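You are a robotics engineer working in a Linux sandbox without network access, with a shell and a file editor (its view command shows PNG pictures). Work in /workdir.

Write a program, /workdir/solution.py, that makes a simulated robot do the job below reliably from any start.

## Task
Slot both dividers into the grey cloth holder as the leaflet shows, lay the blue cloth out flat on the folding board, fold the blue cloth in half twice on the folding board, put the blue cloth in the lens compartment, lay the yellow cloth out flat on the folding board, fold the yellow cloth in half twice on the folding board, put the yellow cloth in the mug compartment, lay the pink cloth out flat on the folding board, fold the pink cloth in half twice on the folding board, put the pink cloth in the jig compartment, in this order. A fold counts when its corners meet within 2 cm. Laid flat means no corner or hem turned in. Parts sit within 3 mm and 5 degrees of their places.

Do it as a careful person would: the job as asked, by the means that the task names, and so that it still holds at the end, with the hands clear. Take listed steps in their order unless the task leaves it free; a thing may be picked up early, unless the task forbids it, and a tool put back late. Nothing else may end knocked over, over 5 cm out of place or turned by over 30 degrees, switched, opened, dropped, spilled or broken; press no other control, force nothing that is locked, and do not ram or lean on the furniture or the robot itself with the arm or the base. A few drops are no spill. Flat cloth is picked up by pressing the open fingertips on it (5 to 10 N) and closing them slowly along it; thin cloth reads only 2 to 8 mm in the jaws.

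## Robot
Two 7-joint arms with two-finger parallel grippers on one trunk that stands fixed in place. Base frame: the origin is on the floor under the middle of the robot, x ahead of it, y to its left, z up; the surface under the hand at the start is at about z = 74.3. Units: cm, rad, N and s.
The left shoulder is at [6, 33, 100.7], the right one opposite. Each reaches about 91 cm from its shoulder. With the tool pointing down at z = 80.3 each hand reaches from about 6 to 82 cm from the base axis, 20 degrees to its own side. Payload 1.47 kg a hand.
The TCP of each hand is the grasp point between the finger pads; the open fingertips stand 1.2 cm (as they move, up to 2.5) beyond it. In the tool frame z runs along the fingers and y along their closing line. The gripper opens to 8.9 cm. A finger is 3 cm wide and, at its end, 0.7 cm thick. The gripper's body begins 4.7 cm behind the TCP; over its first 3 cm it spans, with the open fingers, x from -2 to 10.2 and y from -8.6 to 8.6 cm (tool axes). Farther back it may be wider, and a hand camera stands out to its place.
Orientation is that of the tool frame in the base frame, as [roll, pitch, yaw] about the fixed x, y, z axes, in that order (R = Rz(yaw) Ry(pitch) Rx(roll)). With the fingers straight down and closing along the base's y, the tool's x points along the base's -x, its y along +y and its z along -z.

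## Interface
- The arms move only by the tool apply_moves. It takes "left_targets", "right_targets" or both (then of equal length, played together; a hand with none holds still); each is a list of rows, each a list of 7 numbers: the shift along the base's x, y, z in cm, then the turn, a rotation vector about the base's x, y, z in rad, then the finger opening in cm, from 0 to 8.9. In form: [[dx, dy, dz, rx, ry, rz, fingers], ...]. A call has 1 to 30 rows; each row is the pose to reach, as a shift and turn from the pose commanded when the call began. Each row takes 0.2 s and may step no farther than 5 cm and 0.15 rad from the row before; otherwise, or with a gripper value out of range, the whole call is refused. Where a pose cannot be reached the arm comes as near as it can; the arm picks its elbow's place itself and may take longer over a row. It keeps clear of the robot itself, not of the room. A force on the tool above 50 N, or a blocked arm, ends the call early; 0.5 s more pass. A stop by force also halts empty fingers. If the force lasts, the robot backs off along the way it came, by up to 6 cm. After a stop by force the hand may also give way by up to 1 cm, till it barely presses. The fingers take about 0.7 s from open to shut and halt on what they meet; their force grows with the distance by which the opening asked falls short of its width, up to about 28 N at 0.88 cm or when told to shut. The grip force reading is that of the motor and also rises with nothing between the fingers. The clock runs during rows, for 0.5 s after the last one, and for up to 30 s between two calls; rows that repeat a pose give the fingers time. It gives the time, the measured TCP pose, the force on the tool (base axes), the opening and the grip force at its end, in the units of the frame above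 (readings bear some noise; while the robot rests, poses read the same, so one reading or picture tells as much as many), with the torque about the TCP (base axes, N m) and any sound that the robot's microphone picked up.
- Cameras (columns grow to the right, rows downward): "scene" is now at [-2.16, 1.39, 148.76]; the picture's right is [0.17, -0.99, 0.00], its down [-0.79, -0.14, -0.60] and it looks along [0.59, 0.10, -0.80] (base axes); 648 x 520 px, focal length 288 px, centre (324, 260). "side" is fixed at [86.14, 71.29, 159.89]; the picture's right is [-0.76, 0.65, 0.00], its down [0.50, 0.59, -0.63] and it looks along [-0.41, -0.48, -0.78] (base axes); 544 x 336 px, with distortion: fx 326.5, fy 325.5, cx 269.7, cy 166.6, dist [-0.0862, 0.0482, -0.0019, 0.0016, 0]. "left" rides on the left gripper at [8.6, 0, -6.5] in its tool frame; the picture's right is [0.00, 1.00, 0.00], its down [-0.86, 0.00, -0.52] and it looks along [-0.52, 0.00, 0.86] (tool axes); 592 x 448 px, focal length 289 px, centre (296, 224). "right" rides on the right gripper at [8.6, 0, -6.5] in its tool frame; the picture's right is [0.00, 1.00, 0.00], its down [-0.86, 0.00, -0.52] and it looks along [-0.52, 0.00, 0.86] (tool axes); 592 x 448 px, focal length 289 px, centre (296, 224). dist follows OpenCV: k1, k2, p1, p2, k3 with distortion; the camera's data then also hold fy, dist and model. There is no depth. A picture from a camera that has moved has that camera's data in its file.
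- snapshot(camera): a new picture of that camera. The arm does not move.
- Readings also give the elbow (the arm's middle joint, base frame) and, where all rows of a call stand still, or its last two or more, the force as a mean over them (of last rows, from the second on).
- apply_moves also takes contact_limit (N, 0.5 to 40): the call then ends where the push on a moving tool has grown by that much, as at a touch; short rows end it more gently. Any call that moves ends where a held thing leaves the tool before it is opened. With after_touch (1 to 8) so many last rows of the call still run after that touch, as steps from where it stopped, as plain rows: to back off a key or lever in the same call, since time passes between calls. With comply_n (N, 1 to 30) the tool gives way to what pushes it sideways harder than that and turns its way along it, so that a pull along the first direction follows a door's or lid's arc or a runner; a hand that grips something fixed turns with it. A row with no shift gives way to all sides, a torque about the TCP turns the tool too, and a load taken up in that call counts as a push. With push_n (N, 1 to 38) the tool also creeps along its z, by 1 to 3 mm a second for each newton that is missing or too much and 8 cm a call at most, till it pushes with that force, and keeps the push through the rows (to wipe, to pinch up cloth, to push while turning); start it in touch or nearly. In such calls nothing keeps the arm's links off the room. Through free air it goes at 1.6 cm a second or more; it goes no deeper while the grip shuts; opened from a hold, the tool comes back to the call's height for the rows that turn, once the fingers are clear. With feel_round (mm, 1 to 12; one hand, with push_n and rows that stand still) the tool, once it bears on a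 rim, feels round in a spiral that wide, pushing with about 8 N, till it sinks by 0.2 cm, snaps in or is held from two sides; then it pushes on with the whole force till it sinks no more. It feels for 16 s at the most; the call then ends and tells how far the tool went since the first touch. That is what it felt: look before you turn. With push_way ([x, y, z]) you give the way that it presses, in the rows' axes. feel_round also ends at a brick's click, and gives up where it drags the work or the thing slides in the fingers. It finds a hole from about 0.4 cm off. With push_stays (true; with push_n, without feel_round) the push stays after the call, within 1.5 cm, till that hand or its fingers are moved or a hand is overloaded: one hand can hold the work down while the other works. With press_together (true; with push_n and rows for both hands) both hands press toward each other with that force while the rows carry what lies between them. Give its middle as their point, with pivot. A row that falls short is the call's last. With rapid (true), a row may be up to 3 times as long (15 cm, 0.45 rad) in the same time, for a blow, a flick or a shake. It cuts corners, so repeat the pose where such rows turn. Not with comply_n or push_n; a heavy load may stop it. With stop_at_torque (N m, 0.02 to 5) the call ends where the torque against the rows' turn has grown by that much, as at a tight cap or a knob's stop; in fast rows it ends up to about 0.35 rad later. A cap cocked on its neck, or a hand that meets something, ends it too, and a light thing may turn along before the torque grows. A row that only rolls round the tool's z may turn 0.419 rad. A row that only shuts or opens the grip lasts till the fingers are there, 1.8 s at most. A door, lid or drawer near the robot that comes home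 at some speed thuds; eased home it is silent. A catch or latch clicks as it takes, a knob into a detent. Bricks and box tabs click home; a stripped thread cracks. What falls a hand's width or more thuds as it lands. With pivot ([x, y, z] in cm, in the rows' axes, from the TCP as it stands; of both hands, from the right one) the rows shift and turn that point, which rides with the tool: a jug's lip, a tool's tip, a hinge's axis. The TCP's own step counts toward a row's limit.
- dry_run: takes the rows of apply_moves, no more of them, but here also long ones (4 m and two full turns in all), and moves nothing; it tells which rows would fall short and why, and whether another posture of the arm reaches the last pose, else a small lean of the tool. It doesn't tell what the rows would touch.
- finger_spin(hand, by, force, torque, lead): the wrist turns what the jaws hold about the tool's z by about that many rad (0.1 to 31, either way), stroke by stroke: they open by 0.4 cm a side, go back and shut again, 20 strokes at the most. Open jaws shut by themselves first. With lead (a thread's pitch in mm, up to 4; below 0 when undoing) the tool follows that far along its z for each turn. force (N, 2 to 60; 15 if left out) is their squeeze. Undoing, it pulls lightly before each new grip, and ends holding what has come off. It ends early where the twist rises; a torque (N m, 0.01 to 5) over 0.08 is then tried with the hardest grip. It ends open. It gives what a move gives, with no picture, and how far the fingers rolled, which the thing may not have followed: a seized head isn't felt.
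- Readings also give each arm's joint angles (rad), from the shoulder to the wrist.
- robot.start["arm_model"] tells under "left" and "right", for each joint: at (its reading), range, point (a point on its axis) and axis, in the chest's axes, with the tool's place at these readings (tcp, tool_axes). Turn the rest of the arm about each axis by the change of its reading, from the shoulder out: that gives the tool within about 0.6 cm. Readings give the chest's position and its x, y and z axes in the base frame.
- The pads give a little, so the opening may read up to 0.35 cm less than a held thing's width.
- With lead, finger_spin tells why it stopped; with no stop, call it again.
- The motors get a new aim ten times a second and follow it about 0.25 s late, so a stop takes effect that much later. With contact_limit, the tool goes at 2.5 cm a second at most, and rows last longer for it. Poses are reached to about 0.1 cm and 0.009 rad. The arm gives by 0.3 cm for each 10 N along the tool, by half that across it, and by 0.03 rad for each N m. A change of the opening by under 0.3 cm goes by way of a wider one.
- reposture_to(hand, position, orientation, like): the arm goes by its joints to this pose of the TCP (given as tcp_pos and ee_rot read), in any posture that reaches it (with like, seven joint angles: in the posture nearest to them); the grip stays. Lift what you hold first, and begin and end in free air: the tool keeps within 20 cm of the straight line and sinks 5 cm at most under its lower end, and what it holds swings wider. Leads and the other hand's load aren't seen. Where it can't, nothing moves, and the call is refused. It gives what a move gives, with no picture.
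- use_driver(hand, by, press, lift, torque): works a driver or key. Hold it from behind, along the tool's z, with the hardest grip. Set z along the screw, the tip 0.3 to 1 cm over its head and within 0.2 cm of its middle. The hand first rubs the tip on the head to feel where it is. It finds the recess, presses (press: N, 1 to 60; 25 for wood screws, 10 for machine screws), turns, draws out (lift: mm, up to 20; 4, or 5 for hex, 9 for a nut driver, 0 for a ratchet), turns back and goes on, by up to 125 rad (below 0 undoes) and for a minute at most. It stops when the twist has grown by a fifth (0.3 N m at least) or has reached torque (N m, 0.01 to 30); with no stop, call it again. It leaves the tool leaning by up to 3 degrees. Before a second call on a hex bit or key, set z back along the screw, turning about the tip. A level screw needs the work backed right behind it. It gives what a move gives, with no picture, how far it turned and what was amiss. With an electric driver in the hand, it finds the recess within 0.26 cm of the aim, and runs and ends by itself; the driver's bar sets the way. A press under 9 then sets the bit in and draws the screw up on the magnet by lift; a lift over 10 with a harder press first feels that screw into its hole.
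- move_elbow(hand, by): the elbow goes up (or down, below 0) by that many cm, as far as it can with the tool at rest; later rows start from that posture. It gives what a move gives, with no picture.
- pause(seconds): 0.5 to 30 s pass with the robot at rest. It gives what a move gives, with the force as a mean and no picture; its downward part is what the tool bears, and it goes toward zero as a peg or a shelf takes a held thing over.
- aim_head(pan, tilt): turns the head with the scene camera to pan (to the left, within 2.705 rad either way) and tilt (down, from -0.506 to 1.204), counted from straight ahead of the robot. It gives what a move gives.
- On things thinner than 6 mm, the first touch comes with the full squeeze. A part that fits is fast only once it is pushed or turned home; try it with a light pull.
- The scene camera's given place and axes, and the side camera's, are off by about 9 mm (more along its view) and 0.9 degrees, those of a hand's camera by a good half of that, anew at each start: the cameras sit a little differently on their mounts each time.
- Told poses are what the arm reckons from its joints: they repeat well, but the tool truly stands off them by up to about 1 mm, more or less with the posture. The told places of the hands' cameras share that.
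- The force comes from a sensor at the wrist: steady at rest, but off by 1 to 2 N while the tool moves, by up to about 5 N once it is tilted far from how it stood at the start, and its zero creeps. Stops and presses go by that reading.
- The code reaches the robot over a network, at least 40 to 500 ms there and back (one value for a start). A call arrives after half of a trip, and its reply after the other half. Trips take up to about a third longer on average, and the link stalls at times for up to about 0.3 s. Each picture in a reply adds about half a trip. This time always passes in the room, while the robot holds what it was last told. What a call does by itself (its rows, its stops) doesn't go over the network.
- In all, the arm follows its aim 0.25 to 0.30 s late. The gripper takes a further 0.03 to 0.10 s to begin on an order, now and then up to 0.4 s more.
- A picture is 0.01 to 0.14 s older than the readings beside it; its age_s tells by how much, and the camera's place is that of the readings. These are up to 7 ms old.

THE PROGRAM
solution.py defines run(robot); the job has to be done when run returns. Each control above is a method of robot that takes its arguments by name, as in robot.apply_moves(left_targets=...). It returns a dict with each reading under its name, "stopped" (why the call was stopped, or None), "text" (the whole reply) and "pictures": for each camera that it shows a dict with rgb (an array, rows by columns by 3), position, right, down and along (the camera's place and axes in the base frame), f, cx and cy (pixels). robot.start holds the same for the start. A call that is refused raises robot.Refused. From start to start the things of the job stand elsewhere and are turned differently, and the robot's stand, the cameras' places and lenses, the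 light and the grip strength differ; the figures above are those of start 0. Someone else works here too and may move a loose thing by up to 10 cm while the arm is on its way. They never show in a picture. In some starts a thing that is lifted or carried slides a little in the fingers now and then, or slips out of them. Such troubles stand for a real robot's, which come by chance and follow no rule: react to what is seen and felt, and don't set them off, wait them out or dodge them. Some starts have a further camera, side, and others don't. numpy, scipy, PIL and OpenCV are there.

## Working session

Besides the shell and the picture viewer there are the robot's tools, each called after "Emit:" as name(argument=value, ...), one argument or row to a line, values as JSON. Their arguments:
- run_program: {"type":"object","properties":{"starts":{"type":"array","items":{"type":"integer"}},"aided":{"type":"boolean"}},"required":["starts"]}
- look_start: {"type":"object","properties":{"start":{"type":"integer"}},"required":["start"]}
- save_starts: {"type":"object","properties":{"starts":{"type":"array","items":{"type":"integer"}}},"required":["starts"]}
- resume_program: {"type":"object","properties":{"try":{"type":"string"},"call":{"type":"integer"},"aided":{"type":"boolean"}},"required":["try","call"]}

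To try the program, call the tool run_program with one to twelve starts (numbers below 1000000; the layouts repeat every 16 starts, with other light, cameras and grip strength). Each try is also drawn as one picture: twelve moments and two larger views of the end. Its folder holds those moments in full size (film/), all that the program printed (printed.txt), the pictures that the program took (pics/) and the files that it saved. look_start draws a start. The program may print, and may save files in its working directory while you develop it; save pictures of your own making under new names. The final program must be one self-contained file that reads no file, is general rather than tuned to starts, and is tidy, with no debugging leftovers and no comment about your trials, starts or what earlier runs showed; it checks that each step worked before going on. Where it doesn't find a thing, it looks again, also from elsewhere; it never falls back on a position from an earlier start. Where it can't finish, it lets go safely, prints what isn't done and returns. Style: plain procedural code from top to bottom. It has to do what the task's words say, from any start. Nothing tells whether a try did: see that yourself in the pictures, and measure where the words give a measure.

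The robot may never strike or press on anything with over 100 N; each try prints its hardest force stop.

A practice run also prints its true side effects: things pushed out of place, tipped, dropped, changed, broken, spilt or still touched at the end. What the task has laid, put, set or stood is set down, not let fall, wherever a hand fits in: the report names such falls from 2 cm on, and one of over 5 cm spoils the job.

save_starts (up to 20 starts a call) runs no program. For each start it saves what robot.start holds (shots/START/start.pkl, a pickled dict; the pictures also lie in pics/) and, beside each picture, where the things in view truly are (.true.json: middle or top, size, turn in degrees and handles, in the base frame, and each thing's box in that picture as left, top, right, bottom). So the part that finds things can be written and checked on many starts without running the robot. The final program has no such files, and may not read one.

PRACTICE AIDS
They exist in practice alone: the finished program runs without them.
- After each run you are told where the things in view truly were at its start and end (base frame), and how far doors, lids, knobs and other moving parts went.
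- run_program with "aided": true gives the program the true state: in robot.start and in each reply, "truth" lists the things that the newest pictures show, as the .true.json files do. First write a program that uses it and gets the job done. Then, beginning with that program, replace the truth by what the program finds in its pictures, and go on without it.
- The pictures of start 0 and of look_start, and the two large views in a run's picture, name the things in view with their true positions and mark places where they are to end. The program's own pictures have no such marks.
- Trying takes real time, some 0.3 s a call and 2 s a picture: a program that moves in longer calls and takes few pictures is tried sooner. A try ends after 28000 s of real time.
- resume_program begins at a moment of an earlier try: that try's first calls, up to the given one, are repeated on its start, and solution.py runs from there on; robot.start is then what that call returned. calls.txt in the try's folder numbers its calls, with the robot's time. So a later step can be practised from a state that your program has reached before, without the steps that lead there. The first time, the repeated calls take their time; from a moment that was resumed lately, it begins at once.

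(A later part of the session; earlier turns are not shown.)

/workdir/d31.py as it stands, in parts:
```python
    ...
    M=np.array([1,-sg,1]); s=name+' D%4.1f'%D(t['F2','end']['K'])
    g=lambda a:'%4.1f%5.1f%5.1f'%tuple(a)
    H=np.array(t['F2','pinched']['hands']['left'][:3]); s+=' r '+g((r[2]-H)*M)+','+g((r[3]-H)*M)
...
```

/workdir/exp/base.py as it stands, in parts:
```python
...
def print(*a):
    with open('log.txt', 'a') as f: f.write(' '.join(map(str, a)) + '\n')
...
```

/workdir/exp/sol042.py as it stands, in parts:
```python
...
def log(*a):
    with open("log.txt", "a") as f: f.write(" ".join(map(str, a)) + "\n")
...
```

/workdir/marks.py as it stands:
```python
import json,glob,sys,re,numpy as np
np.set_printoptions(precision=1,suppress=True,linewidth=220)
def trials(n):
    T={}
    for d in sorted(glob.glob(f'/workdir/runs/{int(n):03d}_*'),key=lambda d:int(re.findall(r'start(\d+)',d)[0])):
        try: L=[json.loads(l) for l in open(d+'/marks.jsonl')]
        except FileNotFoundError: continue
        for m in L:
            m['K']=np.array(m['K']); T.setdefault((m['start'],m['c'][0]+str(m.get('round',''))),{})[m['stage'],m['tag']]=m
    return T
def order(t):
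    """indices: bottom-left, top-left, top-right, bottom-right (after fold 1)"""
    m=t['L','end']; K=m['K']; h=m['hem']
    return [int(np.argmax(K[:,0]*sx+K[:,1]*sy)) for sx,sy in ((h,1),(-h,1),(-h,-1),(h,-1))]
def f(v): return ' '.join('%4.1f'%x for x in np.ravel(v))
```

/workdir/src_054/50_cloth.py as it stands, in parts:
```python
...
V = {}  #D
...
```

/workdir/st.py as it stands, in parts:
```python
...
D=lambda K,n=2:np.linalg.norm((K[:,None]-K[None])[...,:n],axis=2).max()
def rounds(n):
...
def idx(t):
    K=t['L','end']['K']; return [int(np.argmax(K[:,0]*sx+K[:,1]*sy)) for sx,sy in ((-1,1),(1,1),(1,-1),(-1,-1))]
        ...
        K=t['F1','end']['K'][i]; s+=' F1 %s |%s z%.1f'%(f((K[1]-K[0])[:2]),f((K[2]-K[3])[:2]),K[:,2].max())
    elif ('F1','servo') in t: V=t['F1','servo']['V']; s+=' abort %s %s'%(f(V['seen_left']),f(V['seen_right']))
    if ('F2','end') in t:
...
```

```bash
cd /workdir && cat lc.py ap.py | head -60; cat > d33.py <<'EOF'
from st import *
R=[]
for n in sys.argv[1].split(','):
  for name,L,t in rounds(n):
    if ('F2','end') not in t or ('L','end') not in t: continue
    i=idx(t); r=t['F2','ready']['K'][i]; sg=1
    if r[0,0]<r[3,0]: i=i[::-1]; sg=-1
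    r=t['F2','ready']['K'][i]
    M=np.array([1,-sg,1]); V=t['F1','servo2']['V']; hem=np.subtract(V['seen_left'],V['seen_right'])
    s=name+' %s D%4.1f sk%5.1f sl%4.1f m%d'%('R' if sg>0 else 'L',D(t['F2','end']['K']),hem[0],25.5-np.linalg.norm(hem),t['F2','ready']['V']['misses'])
    g=lambda a:'%4.1f%5.1f%5.1f'%tuple(a)
    ms=[m for m in L if m['tag']=='match']; 
    s+=' F1 '+'>'.join('%4.1f'%((m['K'][i][2]-m['K'][i][3])[1]*-sg) for m in (ms[0],ms[-1])) if ms else ''
    H=np.array(t['F2','pinched']['hands']['left'][:3]); s+=' r '+g((r[2]-[-19,H[1],0])*M)+','+g((r[3]-[-19,H[1],0])*M)
    m=t['F2','pinched']; K=m['K'][i]; s+=' |'+g((K[2]-H)*M)+','+g((K[3]-H)*M); z=(K[2]-H)[2]
    a,b,c,d=np.array(t['F2','ready']['V']['fig'])
    R.append((z,s+' %.2f'%m['hands']['left'][3]+' tip %.1f a %.1f b %.1f'%(H[0]+19,a[0]+19,b[0]+19)+' n%d'%sum(m['tag']=='pinched' and m['stage']=='F2' for m in L)))
for _,s in sorted(R): print(s)
EOF
python3 d33.py 54
```

```text
from off import *
import json
# lc.py run:start+colour:first:count,... cols px  -> contrast views of the looks
def ctile(p,c,k,text,half=17):
    o=cloth_outline(p,c,74.5); mid=(o.min(0)+o.max(0))/2
    pts=level_grid(mid-half,mid+half,74.5,k); im=resample(p,p['rgb'].astype(np.float32),pts)[0]; mask=resample(p,cloth_share(p,c),pts)[0]>0.5
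    g=im.mean(axis=2); med=np.median(g[mask])
    im=np.clip(np.where(mask[...,None],np.clip((g/med-1)*2+1,0.15,2)[...,None]*np.array([140,140,140]),[60,90,60]),0,255).astype(np.uint8)
    for q in p['T'].get(c+' cloth',{}).get('own_corners',[]):
        u=(on_level(p,project(p,q),74.5)[:2]-mid+half)*k; cv2.circle(im,tuple(int(x) for x in u.round()),2,(255,0,0),-1)
    return label(up(im),text)
if __name__=='__main__':
  ims=[]; n=int(sys.argv[2]); k=float(sys.argv[3])
  for a in sys.argv[1].split(','):
    r,s,c,first,cnt=re.match(r'(\d+):(\d+)(\D):(-?\d+):(\d+)',a).groups(); c={'b':'blue','y':'yellow','p':'pink'}[c]
    d=f'/workdir/runs/{int(r):03d}_start{s}'
    M=[m for m in map(json.loads,open(d+'/marks.jsonl')) if m['c']==c and re.match('fetch|pull$|turn|spread|unfold|wipe|end|peel|flap|over',m['tag'])][int(first):][:int(cnt)]
    ims+=[ctile(load(f"{d}/p{m['pic']:03d}.pkl"),c,k,f"{s}{c[0]}{m['round']} {m['pic']} {m['tag']}") for m in M]
  mont(ims,'/workdir/view/a.png',n,1); print(len(ims))
from off import *
from st import rounds,idx,D
# ap.py N tag [names] : the hand picture at an F2 mark with the true corners
ims=[]
for name,L,t in rounds(sys.argv[1]):
    if len(sys.argv)>3 and name.strip() not in sys.argv[3].split(','): continue
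    if ('F2',sys.argv[2]) not in t or ('F2','end') not in t: continue
    m=t['F2',sys.argv[2]]; p=load(f"runs/{int(sys.argv[1]):03d}_start{m['start']}/p{m['pic']:03d}.pkl"); im=p['rgb'].copy()
    K=np.array(p['T'][m['c']+' cloth']['own_corners'])[idx(t)]
    for q,col in zip(K,((0,0,0),(0,0,0),(255,0,0),(0,255,0))): cv2.circle(im,tuple(int(x) for x in project(p,q)),6,col,2)
    ims.append(label(cv2.resize(im,None,fx=.5,fy=.5,interpolation=cv2.INTER_AREA),'%s D %.1f'%(name,D(t['F2','end']['K']))))
mont(ims,'view/a.png',5,1)
208b0 L D12.8 sk  0.4 sl 0.1 m1 F1 -1.6>-0.4 r -1.5  5.6 -2.4,-0.1  5.3 -2.8 |-0.6  5.0 -0.7,-0.9  5.2 -3.4 0.25 tip 0.3 a -3.7 b -2.5 n2
222p1 R D 3.1 sk -0.4 sl 0.2 m0 F1 -0.5>-0.5 r -1.5  5.5 -0.1,-1.7  5.3 -0.9 | 0.1  5.0 -0.6,-1.9  4.9  1.1 0.29 tip 0.3 a -3.1 b -1.9 n1
219p1 L D 2.6 sk  1.5 sl 1.1 m0 F1 -0.9>-0.9 r -0.7  5.6 -0.1,-1.4  5.6 -1.0 |-1.6  4.5 -0.6,-2.6  4.4 -0.6 0.33 tip 0.6 a -3.1 b -1.4 n1
209y1 L D 3.6 sk  0.5 sl 0.7 m0 F1 -2.6>-2.6 r  0.8  4.5  0.3,-1.5  5.6 -1.1 | 0.9  4.3 -0.4,-2.5  5.1  0.2 0.29 tip 0.4 a -2.9 b -1.9 n1
219y0 L D 1.3 sk  1.5 sl 0.5 m0 F1 -0.7>-0.6 r -1.3  5.4 -0.2,-1.8  5.9 -0.7 |-1.4  4.4 -0.4,-2.7  5.4  0.1 0.33 tip 0.7 a -2.0 b -2.1 n1
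212b1 L D 2.6 sk  1.0 sl 1.0 m0 F1 -0.8>-0.8 r -1.0  5.2 -0.1,-1.7  5.6 -1.2 |-1.5  3.7 -0.2,-2.4  4.8 -0.3 0.33 tip 0.3 a -3.0 b -2.0 n1
213b0 L D 1.6 sk  0.8 sl 0.6 m0 F1 -0.3>-0.3 r -1.7  5.1 -0.4,-1.7  5.5 -0.9 |-1.4  4.5 -0.2,-2.5  4.7  0.5 0.32 tip 0.7 a -2.5 b -1.7 n2
217y0 R D 1.4 sk -1.2 sl-0.0 m0 F1 -1.3>-0.8 r -1.3  5.0 -0.3,-2.2  5.3 -0.6 |-1.5  4.5 -0.1,-2.2  5.2  1.0 0.32 tip 0.5 a -2.1 b -2.4 n1
213y0 L D 1.2 sk  1.5 sl-0.0 m0 F1 -2.3>-1.4 r -0.2  4.5 -0.1,-1.2  5.4 -1.1 |-1.5  5.1  0.1,-1.8  4.9  0.1 0.27 tip 0.3 a -3.4 b -1.7 n1
213p0 R D 1.3 sk -2.0 sl-0.3 m0 F1 -1.5>-1.3 r -0.8  5.9 -0.2,-1.9  5.4 -1.1 |-1.0  5.7  0.3,-2.0  5.2  1.2 0.27 tip 0.3 a -2.9 b -2.0 n1
222p2 R D 1.7 sk -2.9 sl 0.2 m0 F1 -1.2>-1.2 r -0.4  4.8  0.5,-1.6  5.8 -0.5 |-0.7  4.8  0.3,-2.7  4.2 -1.1 0.31 tip 0.9 a -1.8 b -1.7 n1
209y0 L D 1.7 sk  0.1 sl 0.4 m0 F1 -0.5>-0.5 r -1.1  5.0  0.2,-1.7  5.7  0.4 | 0.2  4.8  0.4,-1.7  5.5  0.4 0.29 tip 0.3 a -3.2 b -1.8 n1
223p1 R D 0.9 sk -1.2 sl 0.1 m0 F1 -1.5>-1.6 r -0.4  5.9 -0.0,-1.8  4.9 -0.7 |-0.8  5.8  0.9,-1.7  4.8  1.4 0.28 tip 0.4 a -2.7 b -2.0 n1
219b0 L D 1.1 sk  0.4 sl 0.9 m0 F1 -0.9>-0.9 r -1.2  5.6 -0.2,-1.6  5.9 -1.4 |-1.6  5.2  1.0,-2.4  5.5  0.2 0.29 tip 0.4 a -2.9 b -2.0 n1
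221p0 R D 1.2 sk -0.5 sl 0.6 m1 F1 -0.7>-0.7 r -1.7  5.5 -1.4,-1.1  5.7 -2.7 |-1.4  5.2  1.2,-2.0  4.5 -2.5 0.29 tip 0.8 a -2.5 b -2.5 n3
217p0 R D 1.4 sk -1.8 sl 0.3 m0 F1 -1.0>-1.0 r -1.3  5.8 -0.3,-2.0  5.8 -1.5 |-1.8  5.7  1.4,-2.7  5.7  1.0 0.28 tip 0.7 a -1.7 b -2.2 n1
223b0 R D 0.9 sk -0.8 sl-0.4 m0 F1 -0.9>-0.9 r -1.4  5.6 -0.2,-2.1  5.9 -1.4 |-1.4  5.7  1.5,-2.5  5.7  1.4 0.28 tip 0.7 a -1.9 b -2.3 n1
223y0 R D 0.7 sk -0.7 sl 0.1 m0 F1 -1.2>-0.9 r -1.3  5.8 -0.7,-1.8  5.7 -1.7 |-2.2  5.7  1.5,-2.8  5.4  0.9 0.28 tip 0.6 a -1.9 b -2.2 n1
222b0 R D 1.5 sk -3.9 sl 0.0 m0 F1 -1.2>-0.8 r -1.4  5.4 -0.4,-1.9  5.9 -1.5 |-2.2  5.3  1.5,-3.0  5.6  0.7 0.29 tip 0.8 a -2.0 b -2.0 n1
210b1 L D 0.8 sk  1.5 sl 0.3 m2 F1 -1.5>-1.1 r -1.0  5.9 -0.6,-1.5  5.5 -1.6 |-1.2  5.8  1.6,-2.8  3.5 -0.1 0.32 tip 0.9 a -3.0 b -2.0 n2
222y0 R D 1.6 sk -1.6 sl 0.1 m0 F1 -0.7>-0.7 r -1.4  4.8 -0.3,-2.1  5.7 -0.8 |-1.8  5.0  1.7,-3.0  5.4  0.7 0.29 tip 0.9 a -1.8 b -1.9 n1
214p1 R D 1.4 sk -0.0 sl 0.5 m0 F1 -0.8>-0.7 r -1.2  5.3 -0.1,-2.0  6.0 -0.3 |-2.2  5.2  1.7,-2.7  5.6  0.6 0.28 tip 1.0 a -1.5 b -2.0 n1
214b0 L D 1.0 sk  0.7 sl 0.3 m1 F1 -1.1>-1.1 r -1.6  5.8 -0.8,-1.6  5.8 -1.8 |-1.6  5.4  1.8,-3.0  4.8 -0.0 0.28 tip 0.8 a -2.9 b -2.4 n2
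215y0 L D 1.3 sk  0.6 sl 0.6 m1 F1 -1.4>-1.4 r -1.8  5.8 -0.6,-2.5  6.1 -1.8 |-1.7  5.5  1.8,-2.6  4.6  1.8 0.36 tip 0.6 a -2.6 b -2.9 n3
215p0 R D 1.7 sk -1.0 sl 0.1 m1 F1  0.4> 0.4 r -2.1  5.1 -0.9,-1.5  5.8 -1.2 |-2.9  5.0  1.9,-3.4  5.0  0.5 0.25 tip 1.4 a -1.5 b -2.4 n2
221y1 R D 1.4 sk -0.4 sl 0.3 m2 F1 -0.5>-0.5 r -2.0  5.2  1.0,-2.4  5.7 -0.9 |-0.4  5.4  1.9,-2.3  5.4  1.0 0.23 tip 1.0 a -2.2 b -2.5 n3
210b2 R D 1.2 sk -1.0 sl 0.3 m0 F1 -1.2>-1.2 r -1.2  4.6  0.0,-2.2  5.5 -1.1 |-0.1  4.4  1.9,-1.8  5.4  1.4 0.29 tip 0.7 a -2.0 b -2.2 n1
214y0 R D 0.8 sk -0.6 sl-0.2 m1 F1 -0.6>-0.6 r -1.8  5.6 -0.9,-1.9  5.8 -1.9 |-2.0  5.6  1.9,-2.6  5.6  1.2 0.25 tip 1.0 a -2.3 b -2.4 n2
209b0 R D 1.1 sk -0.2 sl 0.1 m2 F1 -0.8>-0.8 r -2.0  5.5 -1.0,-1.5  5.8 -2.1 |-2.6  5.1  2.1,-3.7  4.7  0.2 0.29 tip 1.2 a -1.9 b -2.4 n3
217b1 L D 1.7 sk  0.1 sl 0.1 m0 F1 -1.3>-1.2 r -1.0  5.7 -0.2,-2.2  5.9 -0.9 |-0.6  5.6  2.1,-2.8  5.7  1.1 0.28 tip 0.8 a -1.9 b -2.1 n1
215b0 R D 0.9 sk -0.1 sl 0.1 m0 F1 -0.6>-0.6 r -1.5  4.9 -0.3,-1.8  5.7 -1.4 |-1.2  5.1  2.1,-2.7  5.3  0.8 0.29 tip 0.9 a -1.8 b -1.9 n1
219p0 R D 2.0 sk -0.1 sl-0.4 m0 F1 -0.4>-0.4 r -1.9  4.4 -0.3,-2.0  5.4 -1.4 |-1.8  4.0  2.2,-3.6  4.4  0.0 0.33 tip 1.0 a -1.3 b -2.2 n1
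212b0 R D 2.9 sk -0.6 sl-0.5 m2 F1 -0.5>-0.5 r -2.3  4.3 -1.0,-2.2  5.8 -1.3 |-2.3  4.3  2.6,-3.1  5.3  0.8 0.23 tip 0.8 a -2.2 b -2.7 n3
217b0 R D 2.4 sk -0.0 sl 0.5 m1 F1 -0.5>-0.4 r -1.9  5.6 -1.9,-1.1  5.6 -2.4 |-2.6  5.1  2.7,-2.8  5.0  0.3 0.28 tip 0.7 a -3.1 b -2.3 n2
221b0 L D 1.4 sk  1.4 sl 1.0 m1 F1 -0.6>-0.6 r -1.1  5.8 -0.4,-1.1  5.9 -0.9 |-0.2  4.8  2.7,-2.0  5.0 -0.8 0.29 tip 1.1 a -3.0 b -1.7 n2
```

```bash
cd /workdir && cat > d34.py <<'EOF'
from st import *
R=[]; S=sys.argv[2]; hand='left' if S=='F2' else 'right'
for n in sys.argv[1].split(','):
  for name,L,t in rounds(n):
    if (S,'ready') not in t or ('L','end') not in t: continue
    i=idx(t); r=t['F2','ready']['K'][i]; sg=1
    if r[0,0]<r[3,0]: i=i[::-1]; sg=-1
    s=''
    for m in L:
        if m['stage']!=S: continue
        K=m['K'][i][2*(S=='F2'):]
        if m['tag']=='ready': a,b,c,d=np.array(m['V']['fig']); s+=' || a%4.1f b%4.1f '%(a[0]+19,b[0]+19)+' '.join('%4.1f/%4.1f'%(k[0]+19,k[2]) for k in K)
        if m['tag']=='pinched': H=m['hands'][hand]; s+=' >%.2f '%H[3]+' '.join('%4.1f/%4.1f'%(k[0]-H[0],k[2]-H[2]) for k in K)
    if s.count('||')>1 or s.count('>')>1 or len(sys.argv)>3: print(n,name,'RL'[sg<0],s[:330])
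    else: R.append(H[3])
print(np.sort(R))
EOF
python3 d34.py 54,51,48 F2; python3 d34.py 54 S
```

```text
54 208b0 L  || a-3.1 b-2.0 -1.5/-0.7 -1.3/-1.8 >0.25 -2.4/ 1.2 -2.7/-0.4 || a-3.7 b-2.5 -1.5/-2.4 -0.1/-2.8 >0.25 -0.6/-0.7 -0.9/-3.4
54 209b0 R  || a-2.0 b-2.4 -1.7/-1.0 -1.6/-2.2 >0.23 -2.0/ 1.9 -3.1/ 0.6 || a-1.9 b-2.4 -1.9/-1.2 -1.5/-2.3 >0.23 -2.6/ 2.0 -3.7/ 0.3 || a-1.9 b-2.4 -2.0/-1.0 -1.5/-2.1 >0.29 -2.6/ 2.1 -3.7/ 0.2
54 210b1 L  || a-3.0 b-1.9 -0.9/-0.5 -1.8/-1.4 >0.25 -1.2/ 0.6 -2.4/-0.4 || a-3.1 b-2.1 -1.0/-0.6 -1.5/-1.6 || a-3.0 b-2.0 -1.0/-0.6 -1.5/-1.6 >0.32 -1.2/ 1.6 -2.8/-0.1
54 212b0 R  || a-1.8 b-2.1 -1.6/-0.2 -2.1/-0.5 >0.23 -2.1/ 1.8 -2.8/ 1.2 || a-2.0 b-2.5 -2.1/-0.6 -2.3/-0.8 >0.23 -2.3/ 2.5 -3.2/ 0.8 || a-2.2 b-2.7 -2.3/-1.0 -2.2/-1.3 >0.23 -2.3/ 2.6 -3.1/ 0.8
54 213b0 L  || a-2.5 b-1.7 -1.7/-0.4 -1.7/-0.9 >0.88 -1.4/-0.6 -2.8/ 0.1 >0.32 -1.4/-0.2 -2.5/ 0.5
54 214b0 L  || a-2.6 b-2.0 -1.0/-0.2 -1.7/-1.4 >0.25 -2.1/ 1.1 -2.6/ 0.9 || a-2.9 b-2.4 -1.6/-0.8 -1.6/-1.8 >0.28 -1.6/ 1.8 -3.0/-0.0
54 214y0 R  || a-2.2 b-2.2 -1.6/-0.7 -2.0/-1.6 >0.25 -1.6/ 1.8 -2.3/ 1.5 || a-2.3 b-2.4 -1.8/-0.9 -1.9/-1.9 >0.25 -2.0/ 1.9 -2.6/ 1.2
54 215y0 L  || a-2.1 b-2.5 -1.3/-0.5 -2.4/-1.2 >0.25 -1.9/ 0.8 -2.8/ 1.3 || a-2.6 b-2.9 -1.8/-0.6 -2.5/-1.8 >0.87 -1.1/ 2.3 -1.9/ 2.4 >0.36 -1.7/ 1.8 -2.6/ 1.8
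54 215p0 R  || a-1.3 b-2.1 -1.8/-0.7 -1.4/-0.9 >0.25 -2.5/ 1.9 -2.7/ 1.0 || a-1.5 b-2.4 -2.1/-0.9 -1.5/-1.2 >0.25 -2.9/ 1.9 -3.4/ 0.5
54 217b0 R  || a-2.7 b-2.0 -1.6/-0.8 -1.5/-1.7 >0.24 -2.0/ 2.2 -2.5/ 0.6 || a-3.1 b-2.3 -1.9/-1.9 -1.1/-2.4 >0.28 -2.6/ 2.7 -2.8/ 0.3
54 221b0 L  || a-3.0 b-1.5 -0.9/-0.1 -1.3/-1.0 >0.23 -0.7/ 1.8 -1.9/-0.8 || a-3.0 b-1.7 -1.1/-0.4 -1.1/-0.9 >0.29 -0.2/ 2.7 -2.0/-0.8
54 221y1 R  || a-1.9 b-2.1 -1.6/ 0.5 -2.1/-0.8 >0.23 -0.7/ 1.7 -2.0/ 1.0 || a-2.2 b-2.5 -1.9/ 0.8 -2.2/-0.9 >0.23 -0.7/ 1.5 -2.1/ 1.0 || a-2.2 b-2.5 -2.0/ 1.0 -2.4/-0.9 >0.23 -0.4/ 1.9 -2.3/ 1.0
54 221p0 R  || a-2.1 b-2.1 -1.3/-0.7 -1.4/-2.1 >0.85 -1.4/ 1.8 -2.1/ 2.0 >0.23 -1.2/ 1.0 -2.4/ 0.8 || a-2.5 b-2.5 -1.7/-1.4 -1.1/-2.7 >0.29 -1.4/ 1.2 -2.0/-2.5
51 179b1 R  || a-2.7 b-0.9 -0.5/ 0.2 -1.1/-0.7 >0.74 -1.8/ 1.1 -2.4/-0.3 >0.23 -1.1/ 1.8 -2.2/-0.2 || a-3.4 b-1.3 -1.4/ 0.2 -1.2/-1.0 >0.23 -0.8/ 2.5 -2.3/ 1.0 || a-3.4 b-1.4 -1.4/ 0.1 -1.3/-1.1 >0.27 -0.9/ 2.4 -2.2/ 1.3
51 183b0 R  || a-1.7 b-2.2 -1.0/-0.1 -1.9/-1.4 >0.24 -1.8/ 1.1 -3.1/ 0.8 || a-1.7 b-2.4 -1.1/-0.2 -1.9/-1.8 >0.24 -1.3/ 1.6 -3.4/ 0.5
51 186b0 R  || a-2.3 b-1.9 -0.9/-0.3 -1.7/-1.6 >0.23 -2.1/ 0.4 -2.9/ 0.4 || a-2.6 b-2.3 -1.4/-0.8 -1.5/-1.9 >0.23 -2.6/ 1.8 -3.1/ 0.5 || a-2.6 b-2.4 -1.8/-1.1 -1.4/-1.9 >0.23 -2.3/ 1.7 -2.9/ 0.6
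51 190b0 R  || a-1.9 b-1.9 -1.1/-0.2 -1.8/-1.2 >0.24 -1.2/ 1.4 -2.8/ 0.8 || a-1.9 b-2.0 -1.2/-0.3 -1.8/-1.3 >0.83 -1.5/ 0.6 -3.4/-0.1 >0.24 -1.0/ 2.1 -3.0/ 0.7
51 190y1 R  || a-1.3 b-2.3 -1.6/-0.7 -1.8/-1.7 >0.24 -1.9/ 2.1 -2.6/ 1.1 || a-1.6 b-2.8 -2.0/-1.1 -1.5/-2.2 >0.24 -2.0/ 2.5 -2.9/ 1.5
48 131b0 R  || a-1.4 b-1.6 -2.1/-0.9 -1.2/-0.3 >0.24 -2.0/ 3.7 -2.2/ 0.7 || a-1.7 b-1.8 -2.4/-1.5 -1.3/-0.6 >0.27 -1.4/ 3.5 -2.4/ 0.8
48 131p0 R  || a-1.4 b-1.6 -1.5/-0.3 -1.6/-1.3 >0.24 -1.3/ 2.3 -2.9/ 0.9 || a-1.6 b-1.8 -1.8/-0.4 -1.7/-1.5 >0.24 -2.4/ 2.2 -3.3/ 0.8
48 133b0 R  || a-1.9 b-1.8 -1.7/-0.9 -2.0/-1.0 >0.24 -2.7/ 2.4 -2.8/ 1.1 || a-2.5 b-2.6 -1.8/-2.4 -1.6/-2.5 >0.24 -2.6/ 1.8 -3.4/ 0.1
48 136b0 R  || a-2.0 b-2.3 -1.8/-0.7 -2.2/-1.4 >0.23 -2.4/ 1.6 -3.1/ 0.6 || a-1.9 b-2.3 -1.8/-0.5 -2.1/-1.4 >0.23 -2.5/ 2.2 -3.7/ 0.4 || a-1.9 b-2.3 -1.7/-0.5 -2.1/-1.4 >0.29 -2.7/ 2.2 -3.7/ 0.5
48 142y0 R  || a-1.2 b-2.1 -0.9/-0.3 -2.1/-0.7 >0.96 -0.8/ 1.9 -2.1/ 1.5 >0.28 -1.0/ 1.7 -1.8/ 1.8
[0.3 0.3 0.3 0.3 0.3 0.3 0.3 0.3 0.3 0.3 0.3 0.3 0.3 0.3 0.3 0.3 0.3 0.3 0.3 0.3 0.3 0.3 0.3 0.3 0.3 0.3 0.3 0.3 0.3 0.3 0.3 0.3 0.3 0.3 0.3 0.3 0.3 0.3 0.3 0.3 0.3 0.3 0.3 0.3 0.3 0.3 0.3 0.3 0.3 0.3]
54 209y1 L  || a-3.3 b-2.1 -1.5/-1.0 -1.8/-0.4  0.1/ 0.8 -2.0/-0.1 >0.72 -1.2/ 1.2 -1.2/ 1.6  0.0/ 0.4 -1.7/ 3.1 >0.64 -1.1/ 1.3 -1.2/ 1.7 -0.1/ 0.4 -1.9/ 3.3 >0.52 -1.1/ 1.4 -1.2/ 1.8 -0.1/ 0.4 -2.0/ 3.5
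54 210b1 L  || a-3.9 b-1.8 -1.9/-0.9 -1.9/-0.5 -2.2/-0.3 -2.0/ 0.2 >0.86  0.1/-0.9  0.3/-0.8 -0.0/-0.6  0.3/ 0.6 >0.83  0.0/-0.8  0.2/-0.6 -0.2/-0.3 -0.7/ 1.4 >0.79  0.1/-0.9  0.3/-0.7 -0.1/-0.2 -0.7/ 1.5 || a-4.1 b-2.0 -1.8/-0.8 -1.7/-0.4 -2.0/-0.4 -3.0/-0.4 || a-4.1 b-1.9 -1.8/-0.8 -1.7/-0.4 -2.0/-0.4 -3.0/-0.4 || a-4.1 b-1.9 -1.8/-0.8 -
54 210b2 R  || a-3.6 b-1.9 -1.2/-1.2 -0.7/-0.3 -1.0/-0.3 -2.0/-0.5 || a-3.5 b-1.8 -1.2/-1.2 -0.7/-0.3 -1.0/-0.3 -2.0/-0.5 >0.43 -1.0/ 0.1 -0.1/-0.0 -0.5/ 0.8 -1.5/ 2.1
[0.4 0.4 0.4 0.4 0.4 0.4 0.4 0.4 0.4 0.4 0.4 0.4 0.4 0.4 0.5 0.5 0.5 0.5 0.5 0.5 0.5 0.5 0.5 0.5 0.5]
```

```bash
cd /workdir && cat > d35.py <<'EOF'
import glob,sys,re,numpy as np
for d in sorted(glob.glob(f'runs/{int(sys.argv[1]):03d}_*')):
    s=''
    for l in open(d+'/log.txt'):
        if not l.startswith('@edge'): continue
        turn=float(l.split()[1]); a,b,c,e=np.array(eval(l[l.index('[['):])); ax=a+b-c-e
        if np.linalg.norm(ax)<40: continue
        ax/=np.linalg.norm(ax)
        if abs(turn)>1: s+='\n'+d[-3:]+' '+'RL'[turn>0]
        s+=' | t%5.2f near %4.1f far %4.1f hem %.1f fold %.1f'%(turn,(a-b)@ax,(c-e)@ax,np.linalg.norm(b-c),np.linalg.norm(a-e)) if s.split('\n')[-1].count('|')<3 else ''
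    print(s[1:])
EOF
python3 d35.py 54 | sort -k2,2 -s
```

```text
208 L | t 1.59 near  0.9 far -0.5 hem 25.8 fold 26.2 | t 0.00 near  1.1 far -0.7 hem 25.8 fold 26.2 | t 0.01 near  1.0 far -0.6 hem 25.8 fold 26.2
209 L | t 1.60 near  0.7 far  0.3 hem 25.6 fold 26.6 | t 0.04 near  0.9 far -0.0 hem 25.6 fold 26.5
209 L | t 1.60 near  0.7 far -0.7 hem 26.2 fold 26.2 | t 0.01 near  0.9 far -0.9 hem 26.2 fold 26.2
210 L | t 1.65 near  0.9 far -0.6 hem 25.9 fold 26.3 | t 0.01 near  1.0 far -0.5 hem 25.9 fold 26.4 | t 0.01 near  0.8 far -0.4 hem 25.9 fold 26.3
212 L | t 1.64 near  0.9 far -0.0 hem 25.8 fold 26.6 | t 0.01 near  0.9 far -0.0 hem 25.7 fold 26.6
213 L | t 1.62 near  0.7 far  0.5 hem 25.4 fold 26.6 | t 0.01 near  0.7 far  0.5 hem 25.4 fold 26.6
213 L | t 1.55 near  1.6 far -1.1 hem 25.7 fold 26.2 | t 0.01 near  1.5 far -1.0 hem 25.7 fold 26.2
214 L | t 1.61 near  0.6 far  0.4 hem 25.4 fold 26.4 | t-0.00 near  0.6 far  0.3 hem 25.5 fold 26.4 | t-0.00 near  0.5 far  0.6 hem 25.4 fold 26.5
215 L | t 1.59 near -0.3 far  0.4 hem 26.1 fold 26.2 | t 0.00 near -0.4 far  0.4 hem 26.2 fold 26.2 | t 0.01 near -0.4 far  0.4 hem 26.2 fold 26.2
217 L | t 1.56 near -0.6 far  1.4 hem 25.7 fold 26.5 | t 0.02 near -0.5 far  1.2 hem 25.8 fold 26.5
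219 L | t 1.52 near  0.7 far  0.5 hem 25.3 fold 26.5 | t 0.01 near  0.7 far  0.6 hem 25.3 fold 26.6
219 L | t 1.65 near -0.3 far  0.8 hem 25.8 fold 26.3 | t 0.01 near -0.2 far  0.6 hem 25.8 fold 26.2
219 L | t 1.65 near  1.2 far -0.4 hem 25.9 fold 26.6 | t 0.02 near  1.4 far -0.5 hem 25.8 fold 26.7
221 L | t 1.60 near  0.8 far  0.2 hem 25.5 fold 26.5 | t 0.04 near  1.0 far  0.0 hem 25.5 fold 26.5 | t 0.04 near  0.8 far  0.3 hem 25.5 fold 26.5
209 R | t-1.59 near -0.4 far  1.2 hem 25.6 fold 26.4 | t 0.00 near -0.4 far  1.1 hem 25.7 fold 26.4 | t 0.01 near -0.3 far  1.1 hem 25.7 fold 26.5
209 R | t-1.58 near -0.4 far  0.8 hem 25.9 fold 26.3
210 R | t-1.56 near -0.5 far -1.7 hem 25.7 fold 23.5 | t-0.01 near -0.3 far -1.8 hem 25.7 fold 23.6
212 R | t-1.61 near -0.7 far  1.3 hem 25.7 fold 26.4 | t-0.02 near -0.5 far  1.2 hem 25.7 fold 26.4 | t-0.02 near -0.7 far  1.3 hem 25.7 fold 26.3
213 R | t-1.65 near  0.5 far -0.4 hem 26.3 fold 26.4 | t-0.02 near  0.7 far -0.4 hem 26.2 fold 26.5
214 R | t-1.61 near -0.2 far  1.3 hem 25.7 fold 26.8 | t-0.01 near -0.1 far  1.2 hem 25.7 fold 26.8 | t-0.01 near -0.3 far  1.3 hem 25.7 fold 26.7
214 R | t-1.59 near -0.7 far  1.0 hem 25.8 fold 26.1 | t-0.03 near -0.9 far  1.1 hem 25.8 fold 26.0
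215 R | t-1.60 near -0.4 far  1.4 hem 25.6 fold 26.6 | t-0.01 near -0.3 far  1.4 hem 25.6 fold 26.7
215 R | t-1.62 near -1.0 far  0.5 hem 26.5 fold 26.1 | t-0.01 near -0.9 far  0.4 hem 26.5 fold 26.0 | t-0.01 near -1.0 far  0.5 hem 26.6 fold 26.1
217 R | t-1.56 near  0.6 far  0.6 hem 25.3 fold 26.5 | t-0.00 near  0.6 far  0.5 hem 25.4 fold 26.5 | t-0.01 near  0.7 far  0.4 hem 25.4 fold 26.5
217 R | t-1.64 near -0.5 far  1.1 hem 25.9 fold 26.5 | t-0.01 near -0.3 far  1.0 hem 25.8 fold 26.5
217 R | t-1.62 near -0.6 far  1.0 hem 25.8 fold 26.2 | t-0.01 near -0.6 far  0.9 hem 25.9 fold 26.2
219 R | t-1.62 near -1.2 far  1.2 hem 26.1 fold 26.1 | t-0.02 near -1.1 far  1.1 hem 26.0 fold 26.0
221 R | t-1.60 near -0.7 far  1.4 hem 25.7 fold 26.4 | t-0.39 near -0.5 far  1.2 hem 25.7 fold 26.4 | t-0.01 near -0.3 far  1.0 hem 25.7 fold 26.4
221 R | t-1.61 near -0.2 far  1.1 hem 25.5 fold 26.4 | t-0.39 near -0.3 far  1.2 hem 25.6 fold 26.4 | t-0.00 near -0.0 far  1.0 hem 25.5 fold 26.5
222 R | t-1.66 near -0.3 far  1.3 hem 25.6 fold 26.6 | t-0.01 near -0.1 far  1.1 hem 25.7 fold 26.7
222 R | t-1.65 near -0.3 far  1.1 hem 25.7 fold 26.5 | t-0.02 near -0.4 far  1.1 hem 25.7 fold 26.4
222 R | t-1.61 near  1.2 far -0.2 hem 25.8 fold 26.8 | t 0.00 near  1.2 far -0.2 hem 25.8 fold 26.8
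222 R | t-1.72 near -0.1 far  0.3 hem 26.1 fold 26.3 | t-0.01 near -0.1 far  0.2 hem 26.1 fold 26.2
223 R | t-1.58 near -0.5 far  1.4 hem 25.7 fold 26.6 | t-0.01 near -0.5 far  1.3 hem 25.7 fold 26.5
223 R | t-1.63 near -0.6 far  1.5 hem 25.7 fold 26.7 | t-0.01 near -0.4 far  1.4 hem 25.7 fold 26.7
223 R | t-1.65 near  0.5 far -0.0 hem 26.0 fold 26.5 | t-0.02 near  0.5 far  0.1 hem 26.0 fold 26.6
```

```bash
cd /workdir && python3 lc.py 54:208b:4:18,54:212b:5:27 9 5.0
```

```text
45
```

View /workdir/view/a.png

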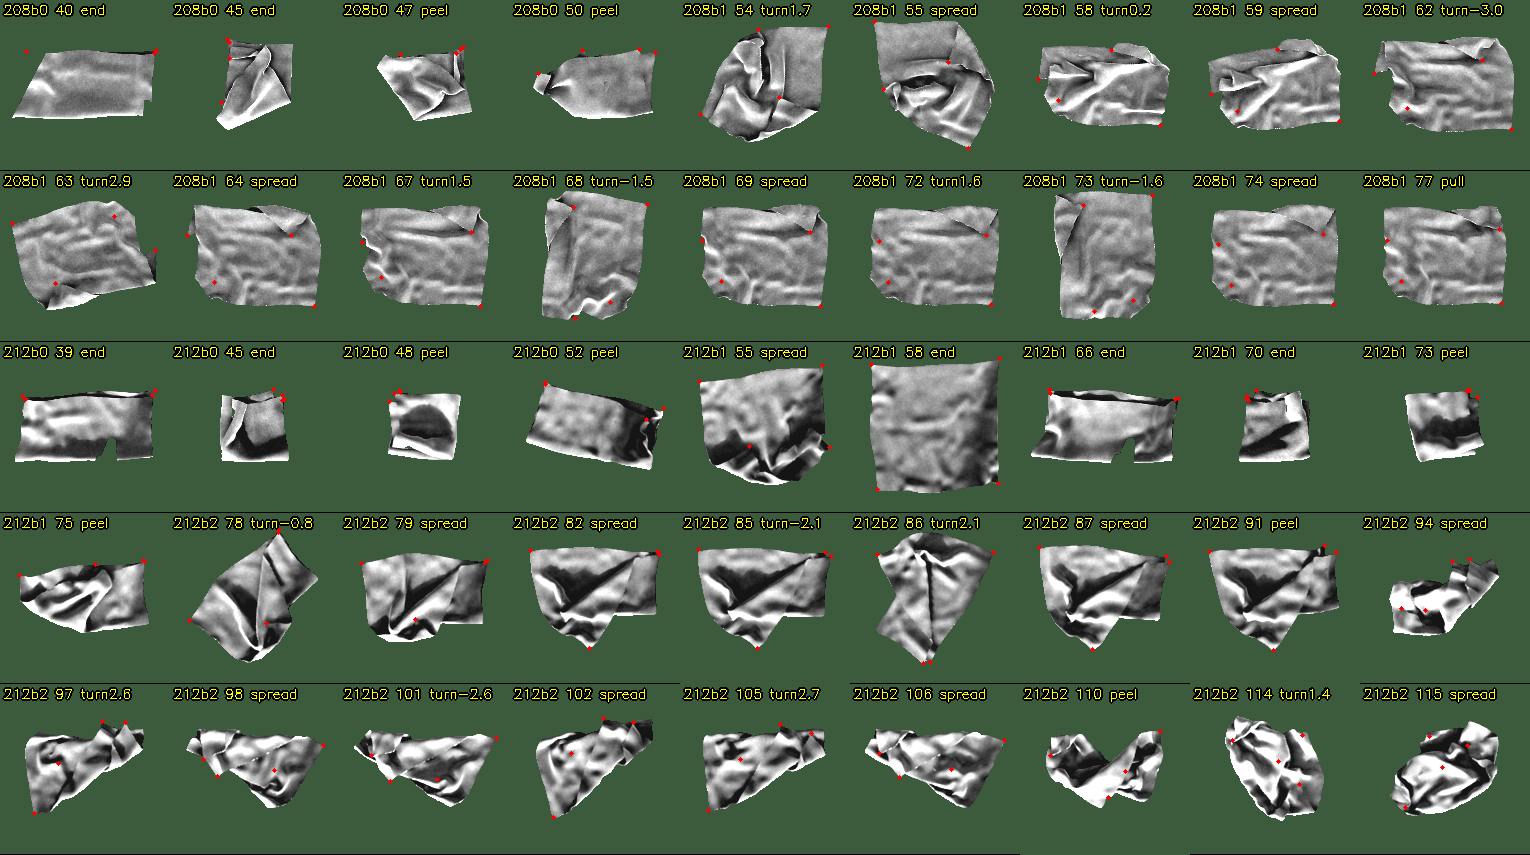

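```bash
cd /workdir && cat > d36.py <<'EOF'
from st import *
R=[]
for n in sys.argv[1].split(','):
  for name,L,t in rounds(n):
    if ('F2','end') not in t or ('L','end') not in t: continue
    i=idx(t); r=t['F2','ready']['K'][i]; sg=1 if r[0,0]>r[3,0] else -1
    m=[m for m in L if m['tag']=='ready'][0]
    a,b,c,d=np.array(m['V']['fig']); near,far=(b-a)[0],(d-c)[0]; shear=(far-near)/2*sg
    V=t['F1','servo2']['V']; hem=np.subtract(V['seen_left'],V['seen_right'])
    K=[m for m in L if m['stage']=='F1' and m['tag'] in('match','end')][0]['K'][i]; S=t['F1','servo2']['K'][i]; F=t['L','end']['K'][i]
    j=i[::sg]; E=t['F2','end']['K'][j]; M=np.array([1,-sg])
    R.append((i[0]%2,sg,shear,hem[0],(K[1]-K[0])[1],-(K[2]-K[3])[1],(K[1]-K[0])[0],(K[2]-K[3])[0],(K[0]+K[3]-S[0]-S[3])[1]/2,(F[1]+F[2]-F[0]-F[3])[1]/2,D(E),*(E[2]-E[3])[:2]*M))
R=np.array(R)
for p in (0,1):
  for sg in (1,-1):
    A=R[(R[:,0]==p)&(R[:,1]==sg)]
    if len(A): print('parity',p,'RL'[sg<0],len(A),'shear,skew,yl,yr,xl,xr,slid,flatshear,D,K2-K3',A[:,2:].mean(0).round(2).tolist(),'sd',A[:,2:].std(0).round(2).tolist(),'\n   ',[(round(a[2],1).item(),round(a[10],1).item()) for a in sorted(A,key=lambda a:a[2])])
EOF
python3 d36.py 54; python3 d36.py 48,50,51;  python3 d36.py 52
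```

```text
parity 0 R 1 shear,skew,yl,yr,xl,xr,slid,flatshear,D,K2-K3 [-0.18, -0.04, -1.0, -0.5, 0.1, 0.2, -0.15, -0.85, 2.41, 1.8, -0.6] sd [0.0, 0.0, 0.0, 0.0, 0.0, 0.0, 0.0, 0.0, 0.0, 0.0, 0.0] 
    [(-0.2, 2.4)]
parity 0 L 12 shear,skew,yl,yr,xl,xr,slid,flatshear,D,K2-K3 [0.42, 0.84, -1.05, -0.11, -0.28, 0.11, -0.1, -0.31, 1.73, 0.32, -0.58] sd [0.6, 0.52, 0.58, 0.44, 0.35, 0.42, 0.42, 0.63, 0.77, 1.32, 0.72] 
    [(-0.6, 1.7), (-0.4, 1.3), (-0.3, 1.3), (0.1, 1.0), (0.2, 1.6), (0.3, 1.1), (0.6, 2.6), (0.9, 0.8), (0.9, 1.7), (1.0, 1.4), (1.0, 3.6), (1.3, 2.6)]
parity 1 R 20 shear,skew,yl,yr,xl,xr,slid,flatshear,D,K2-K3 [0.34, -1.05, -0.48, -0.84, 0.04, -0.32, 0.55, 0.85, 1.45, 0.18, -0.66] sd [0.55, 0.97, 0.5, 0.44, 0.62, 0.53, 0.53, 0.73, 0.61, 0.79, 0.63] 
    [(-0.8, 1.2), (-0.8, 1.3), (-0.7, 3.1), (-0.4, 0.9), (-0.1, 1.7), (0.5, 1.6), (0.5, 1.2), (0.5, 1.5), (0.5, 0.8), (0.6, 1.7), (0.6, 1.4), (0.6, 1.4), (0.6, 1.4), (0.6, 0.9), (0.6, 1.4), (0.6, 2.9), (0.8, 0.7), (0.8, 0.9), (0.8, 1.1), (0.9, 2.0)]
parity 1 L 2 shear,skew,yl,yr,xl,xr,slid,flatshear,D,K2-K3 [1.21, 0.94, -1.95, -0.6, -0.05, -0.6, 0.6, 0.2, 6.98, 4.6, -0.8] sd [0.32, 0.56, 0.35, 0.1, 0.55, 0.3, 0.15, 1.15, 5.78, 4.1, 1.1] 
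    [(0.9, 12.8), (1.5, 1.2)]
parity 0 R 24 shear,skew,yl,yr,xl,xr,slid,flatshear,D,K2-K3 [-0.01, 1.33, -0.2, -0.38, -0.31, 0.35, -0.14, -0.64, 1.87, 1.31, 0.07] sd [0.55, 0.88, 0.64, 0.78, 0.38, 0.71, 0.4, 0.87, 0.97, 0.79, 0.69] 
    [(-1.4, 0.8), (-1.0, 5.3), (-0.8, 0.8), (-0.6, 2.6), (-0.6, 1.1), (-0.3, 1.4), (-0.1, 1.1), (-0.1, 1.6), (-0.0, 1.7), (-0.0, 2.2), (0.0, 2.3), (0.0, 1.7), (0.1, 1.5), (0.1, 2.2), (0.1, 1.4), (0.1, 1.2), (0.2, 3.4), (0.2, 2.8), (0.2, 2.6), (0.3, 1.3), (0.6, 1.0), (0.7, 1.7), (0.8, 1.6), (1.2, 1.3)]
parity 1 R 30 shear,skew,yl,yr,xl,xr,slid,flatshear,D,K2-K3 [0.39, -0.7, 0.32, -0.9, 0.03, 0.01, 0.19, 0.9, 1.49, 0.09, -0.37] sd [0.62, 0.8, 0.47, 0.46, 0.57, 0.35, 0.5, 0.9, 0.86, 1.06, 0.62] 
    [(-1.0, 1.3), (-0.9, 1.7), (-0.9, 1.5), (-0.7, 1.0), (-0.7, 0.7), (0.0, 2.3), (0.2, 1.1), (0.2, 1.1), (0.3, 0.4), (0.5, 1.2), (0.5, 0.9), (0.5, 2.2), (0.5, 3.1), (0.5, 1.0), (0.6, 0.8), (0.6, 1.3), (0.6, 2.5), (0.6, 0.8), (0.7, 0.7), (0.7, 2.1), (0.7, 1.4), (0.8, 4.6), (0.8, 1.1), (0.9, 0.8), (0.9, 0.9), (0.9, 1.3), (0.9, 1.2), (1.0, 1.8), (1.0, 2.8), (1.4, 0.8)]
parity 0 R 3 shear,skew,yl,yr,xl,xr,slid,flatshear,D,K2-K3 [-0.67, -0.81, -0.6, -0.53, -0.1, 0.37, 0.1, -1.35, 1.89, 1.23, -0.33] sd [0.09, 0.72, 0.08, 0.34, 0.93, 0.42, 0.15, 0.72, 0.5, 0.9, 0.05] 
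    [(-0.8, 2.5), (-0.6, 1.8), (-0.6, 1.3)]
parity 0 L 4 shear,skew,yl,yr,xl,xr,slid,flatshear,D,K2-K3 [0.42, 1.02, -1.0, -0.72, -0.18, 0.22, -0.07, -0.15, 1.43, 0.93, -0.62] sd [0.16, 0.53, 0.34, 0.48, 0.43, 0.4, 0.2, 1.04, 0.41, 0.19, 0.28] 
    [(0.2, 1.4), (0.4, 0.9), (0.5, 2.1), (0.6, 1.4)]
parity 1 R 7 shear,skew,yl,yr,xl,xr,slid,flatshear,D,K2-K3 [-0.8, -1.21, -0.56, -0.99, 0.33, -0.46, 0.26, 0.98, 1.83, -0.19, -1.04] sd [0.19, 0.73, 0.44, 0.34, 0.35, 0.15, 0.34, 0.65, 0.55, 1.11, 0.36] 
    [(-1.1, 2.6), (-1.1, 1.8), (-0.8, 2.0), (-0.7, 2.5), (-0.7, 1.7), (-0.6, 1.0), (-0.6, 1.2)]
parity 1 L 1 shear,skew,yl,yr,xl,xr,slid,flatshear,D,K2-K3 [1.4, 0.58, -1.7, 0.8, 0.8, -0.9, 0.95, 1.75, 2.22, -0.3, 1.2] sd [0.0, 0.0, 0.0, 0.0, 0.0, 0.0, 0.0, 0.0, 0.0, 0.0, 0.0] 
    [(1.4, 2.2)]
```

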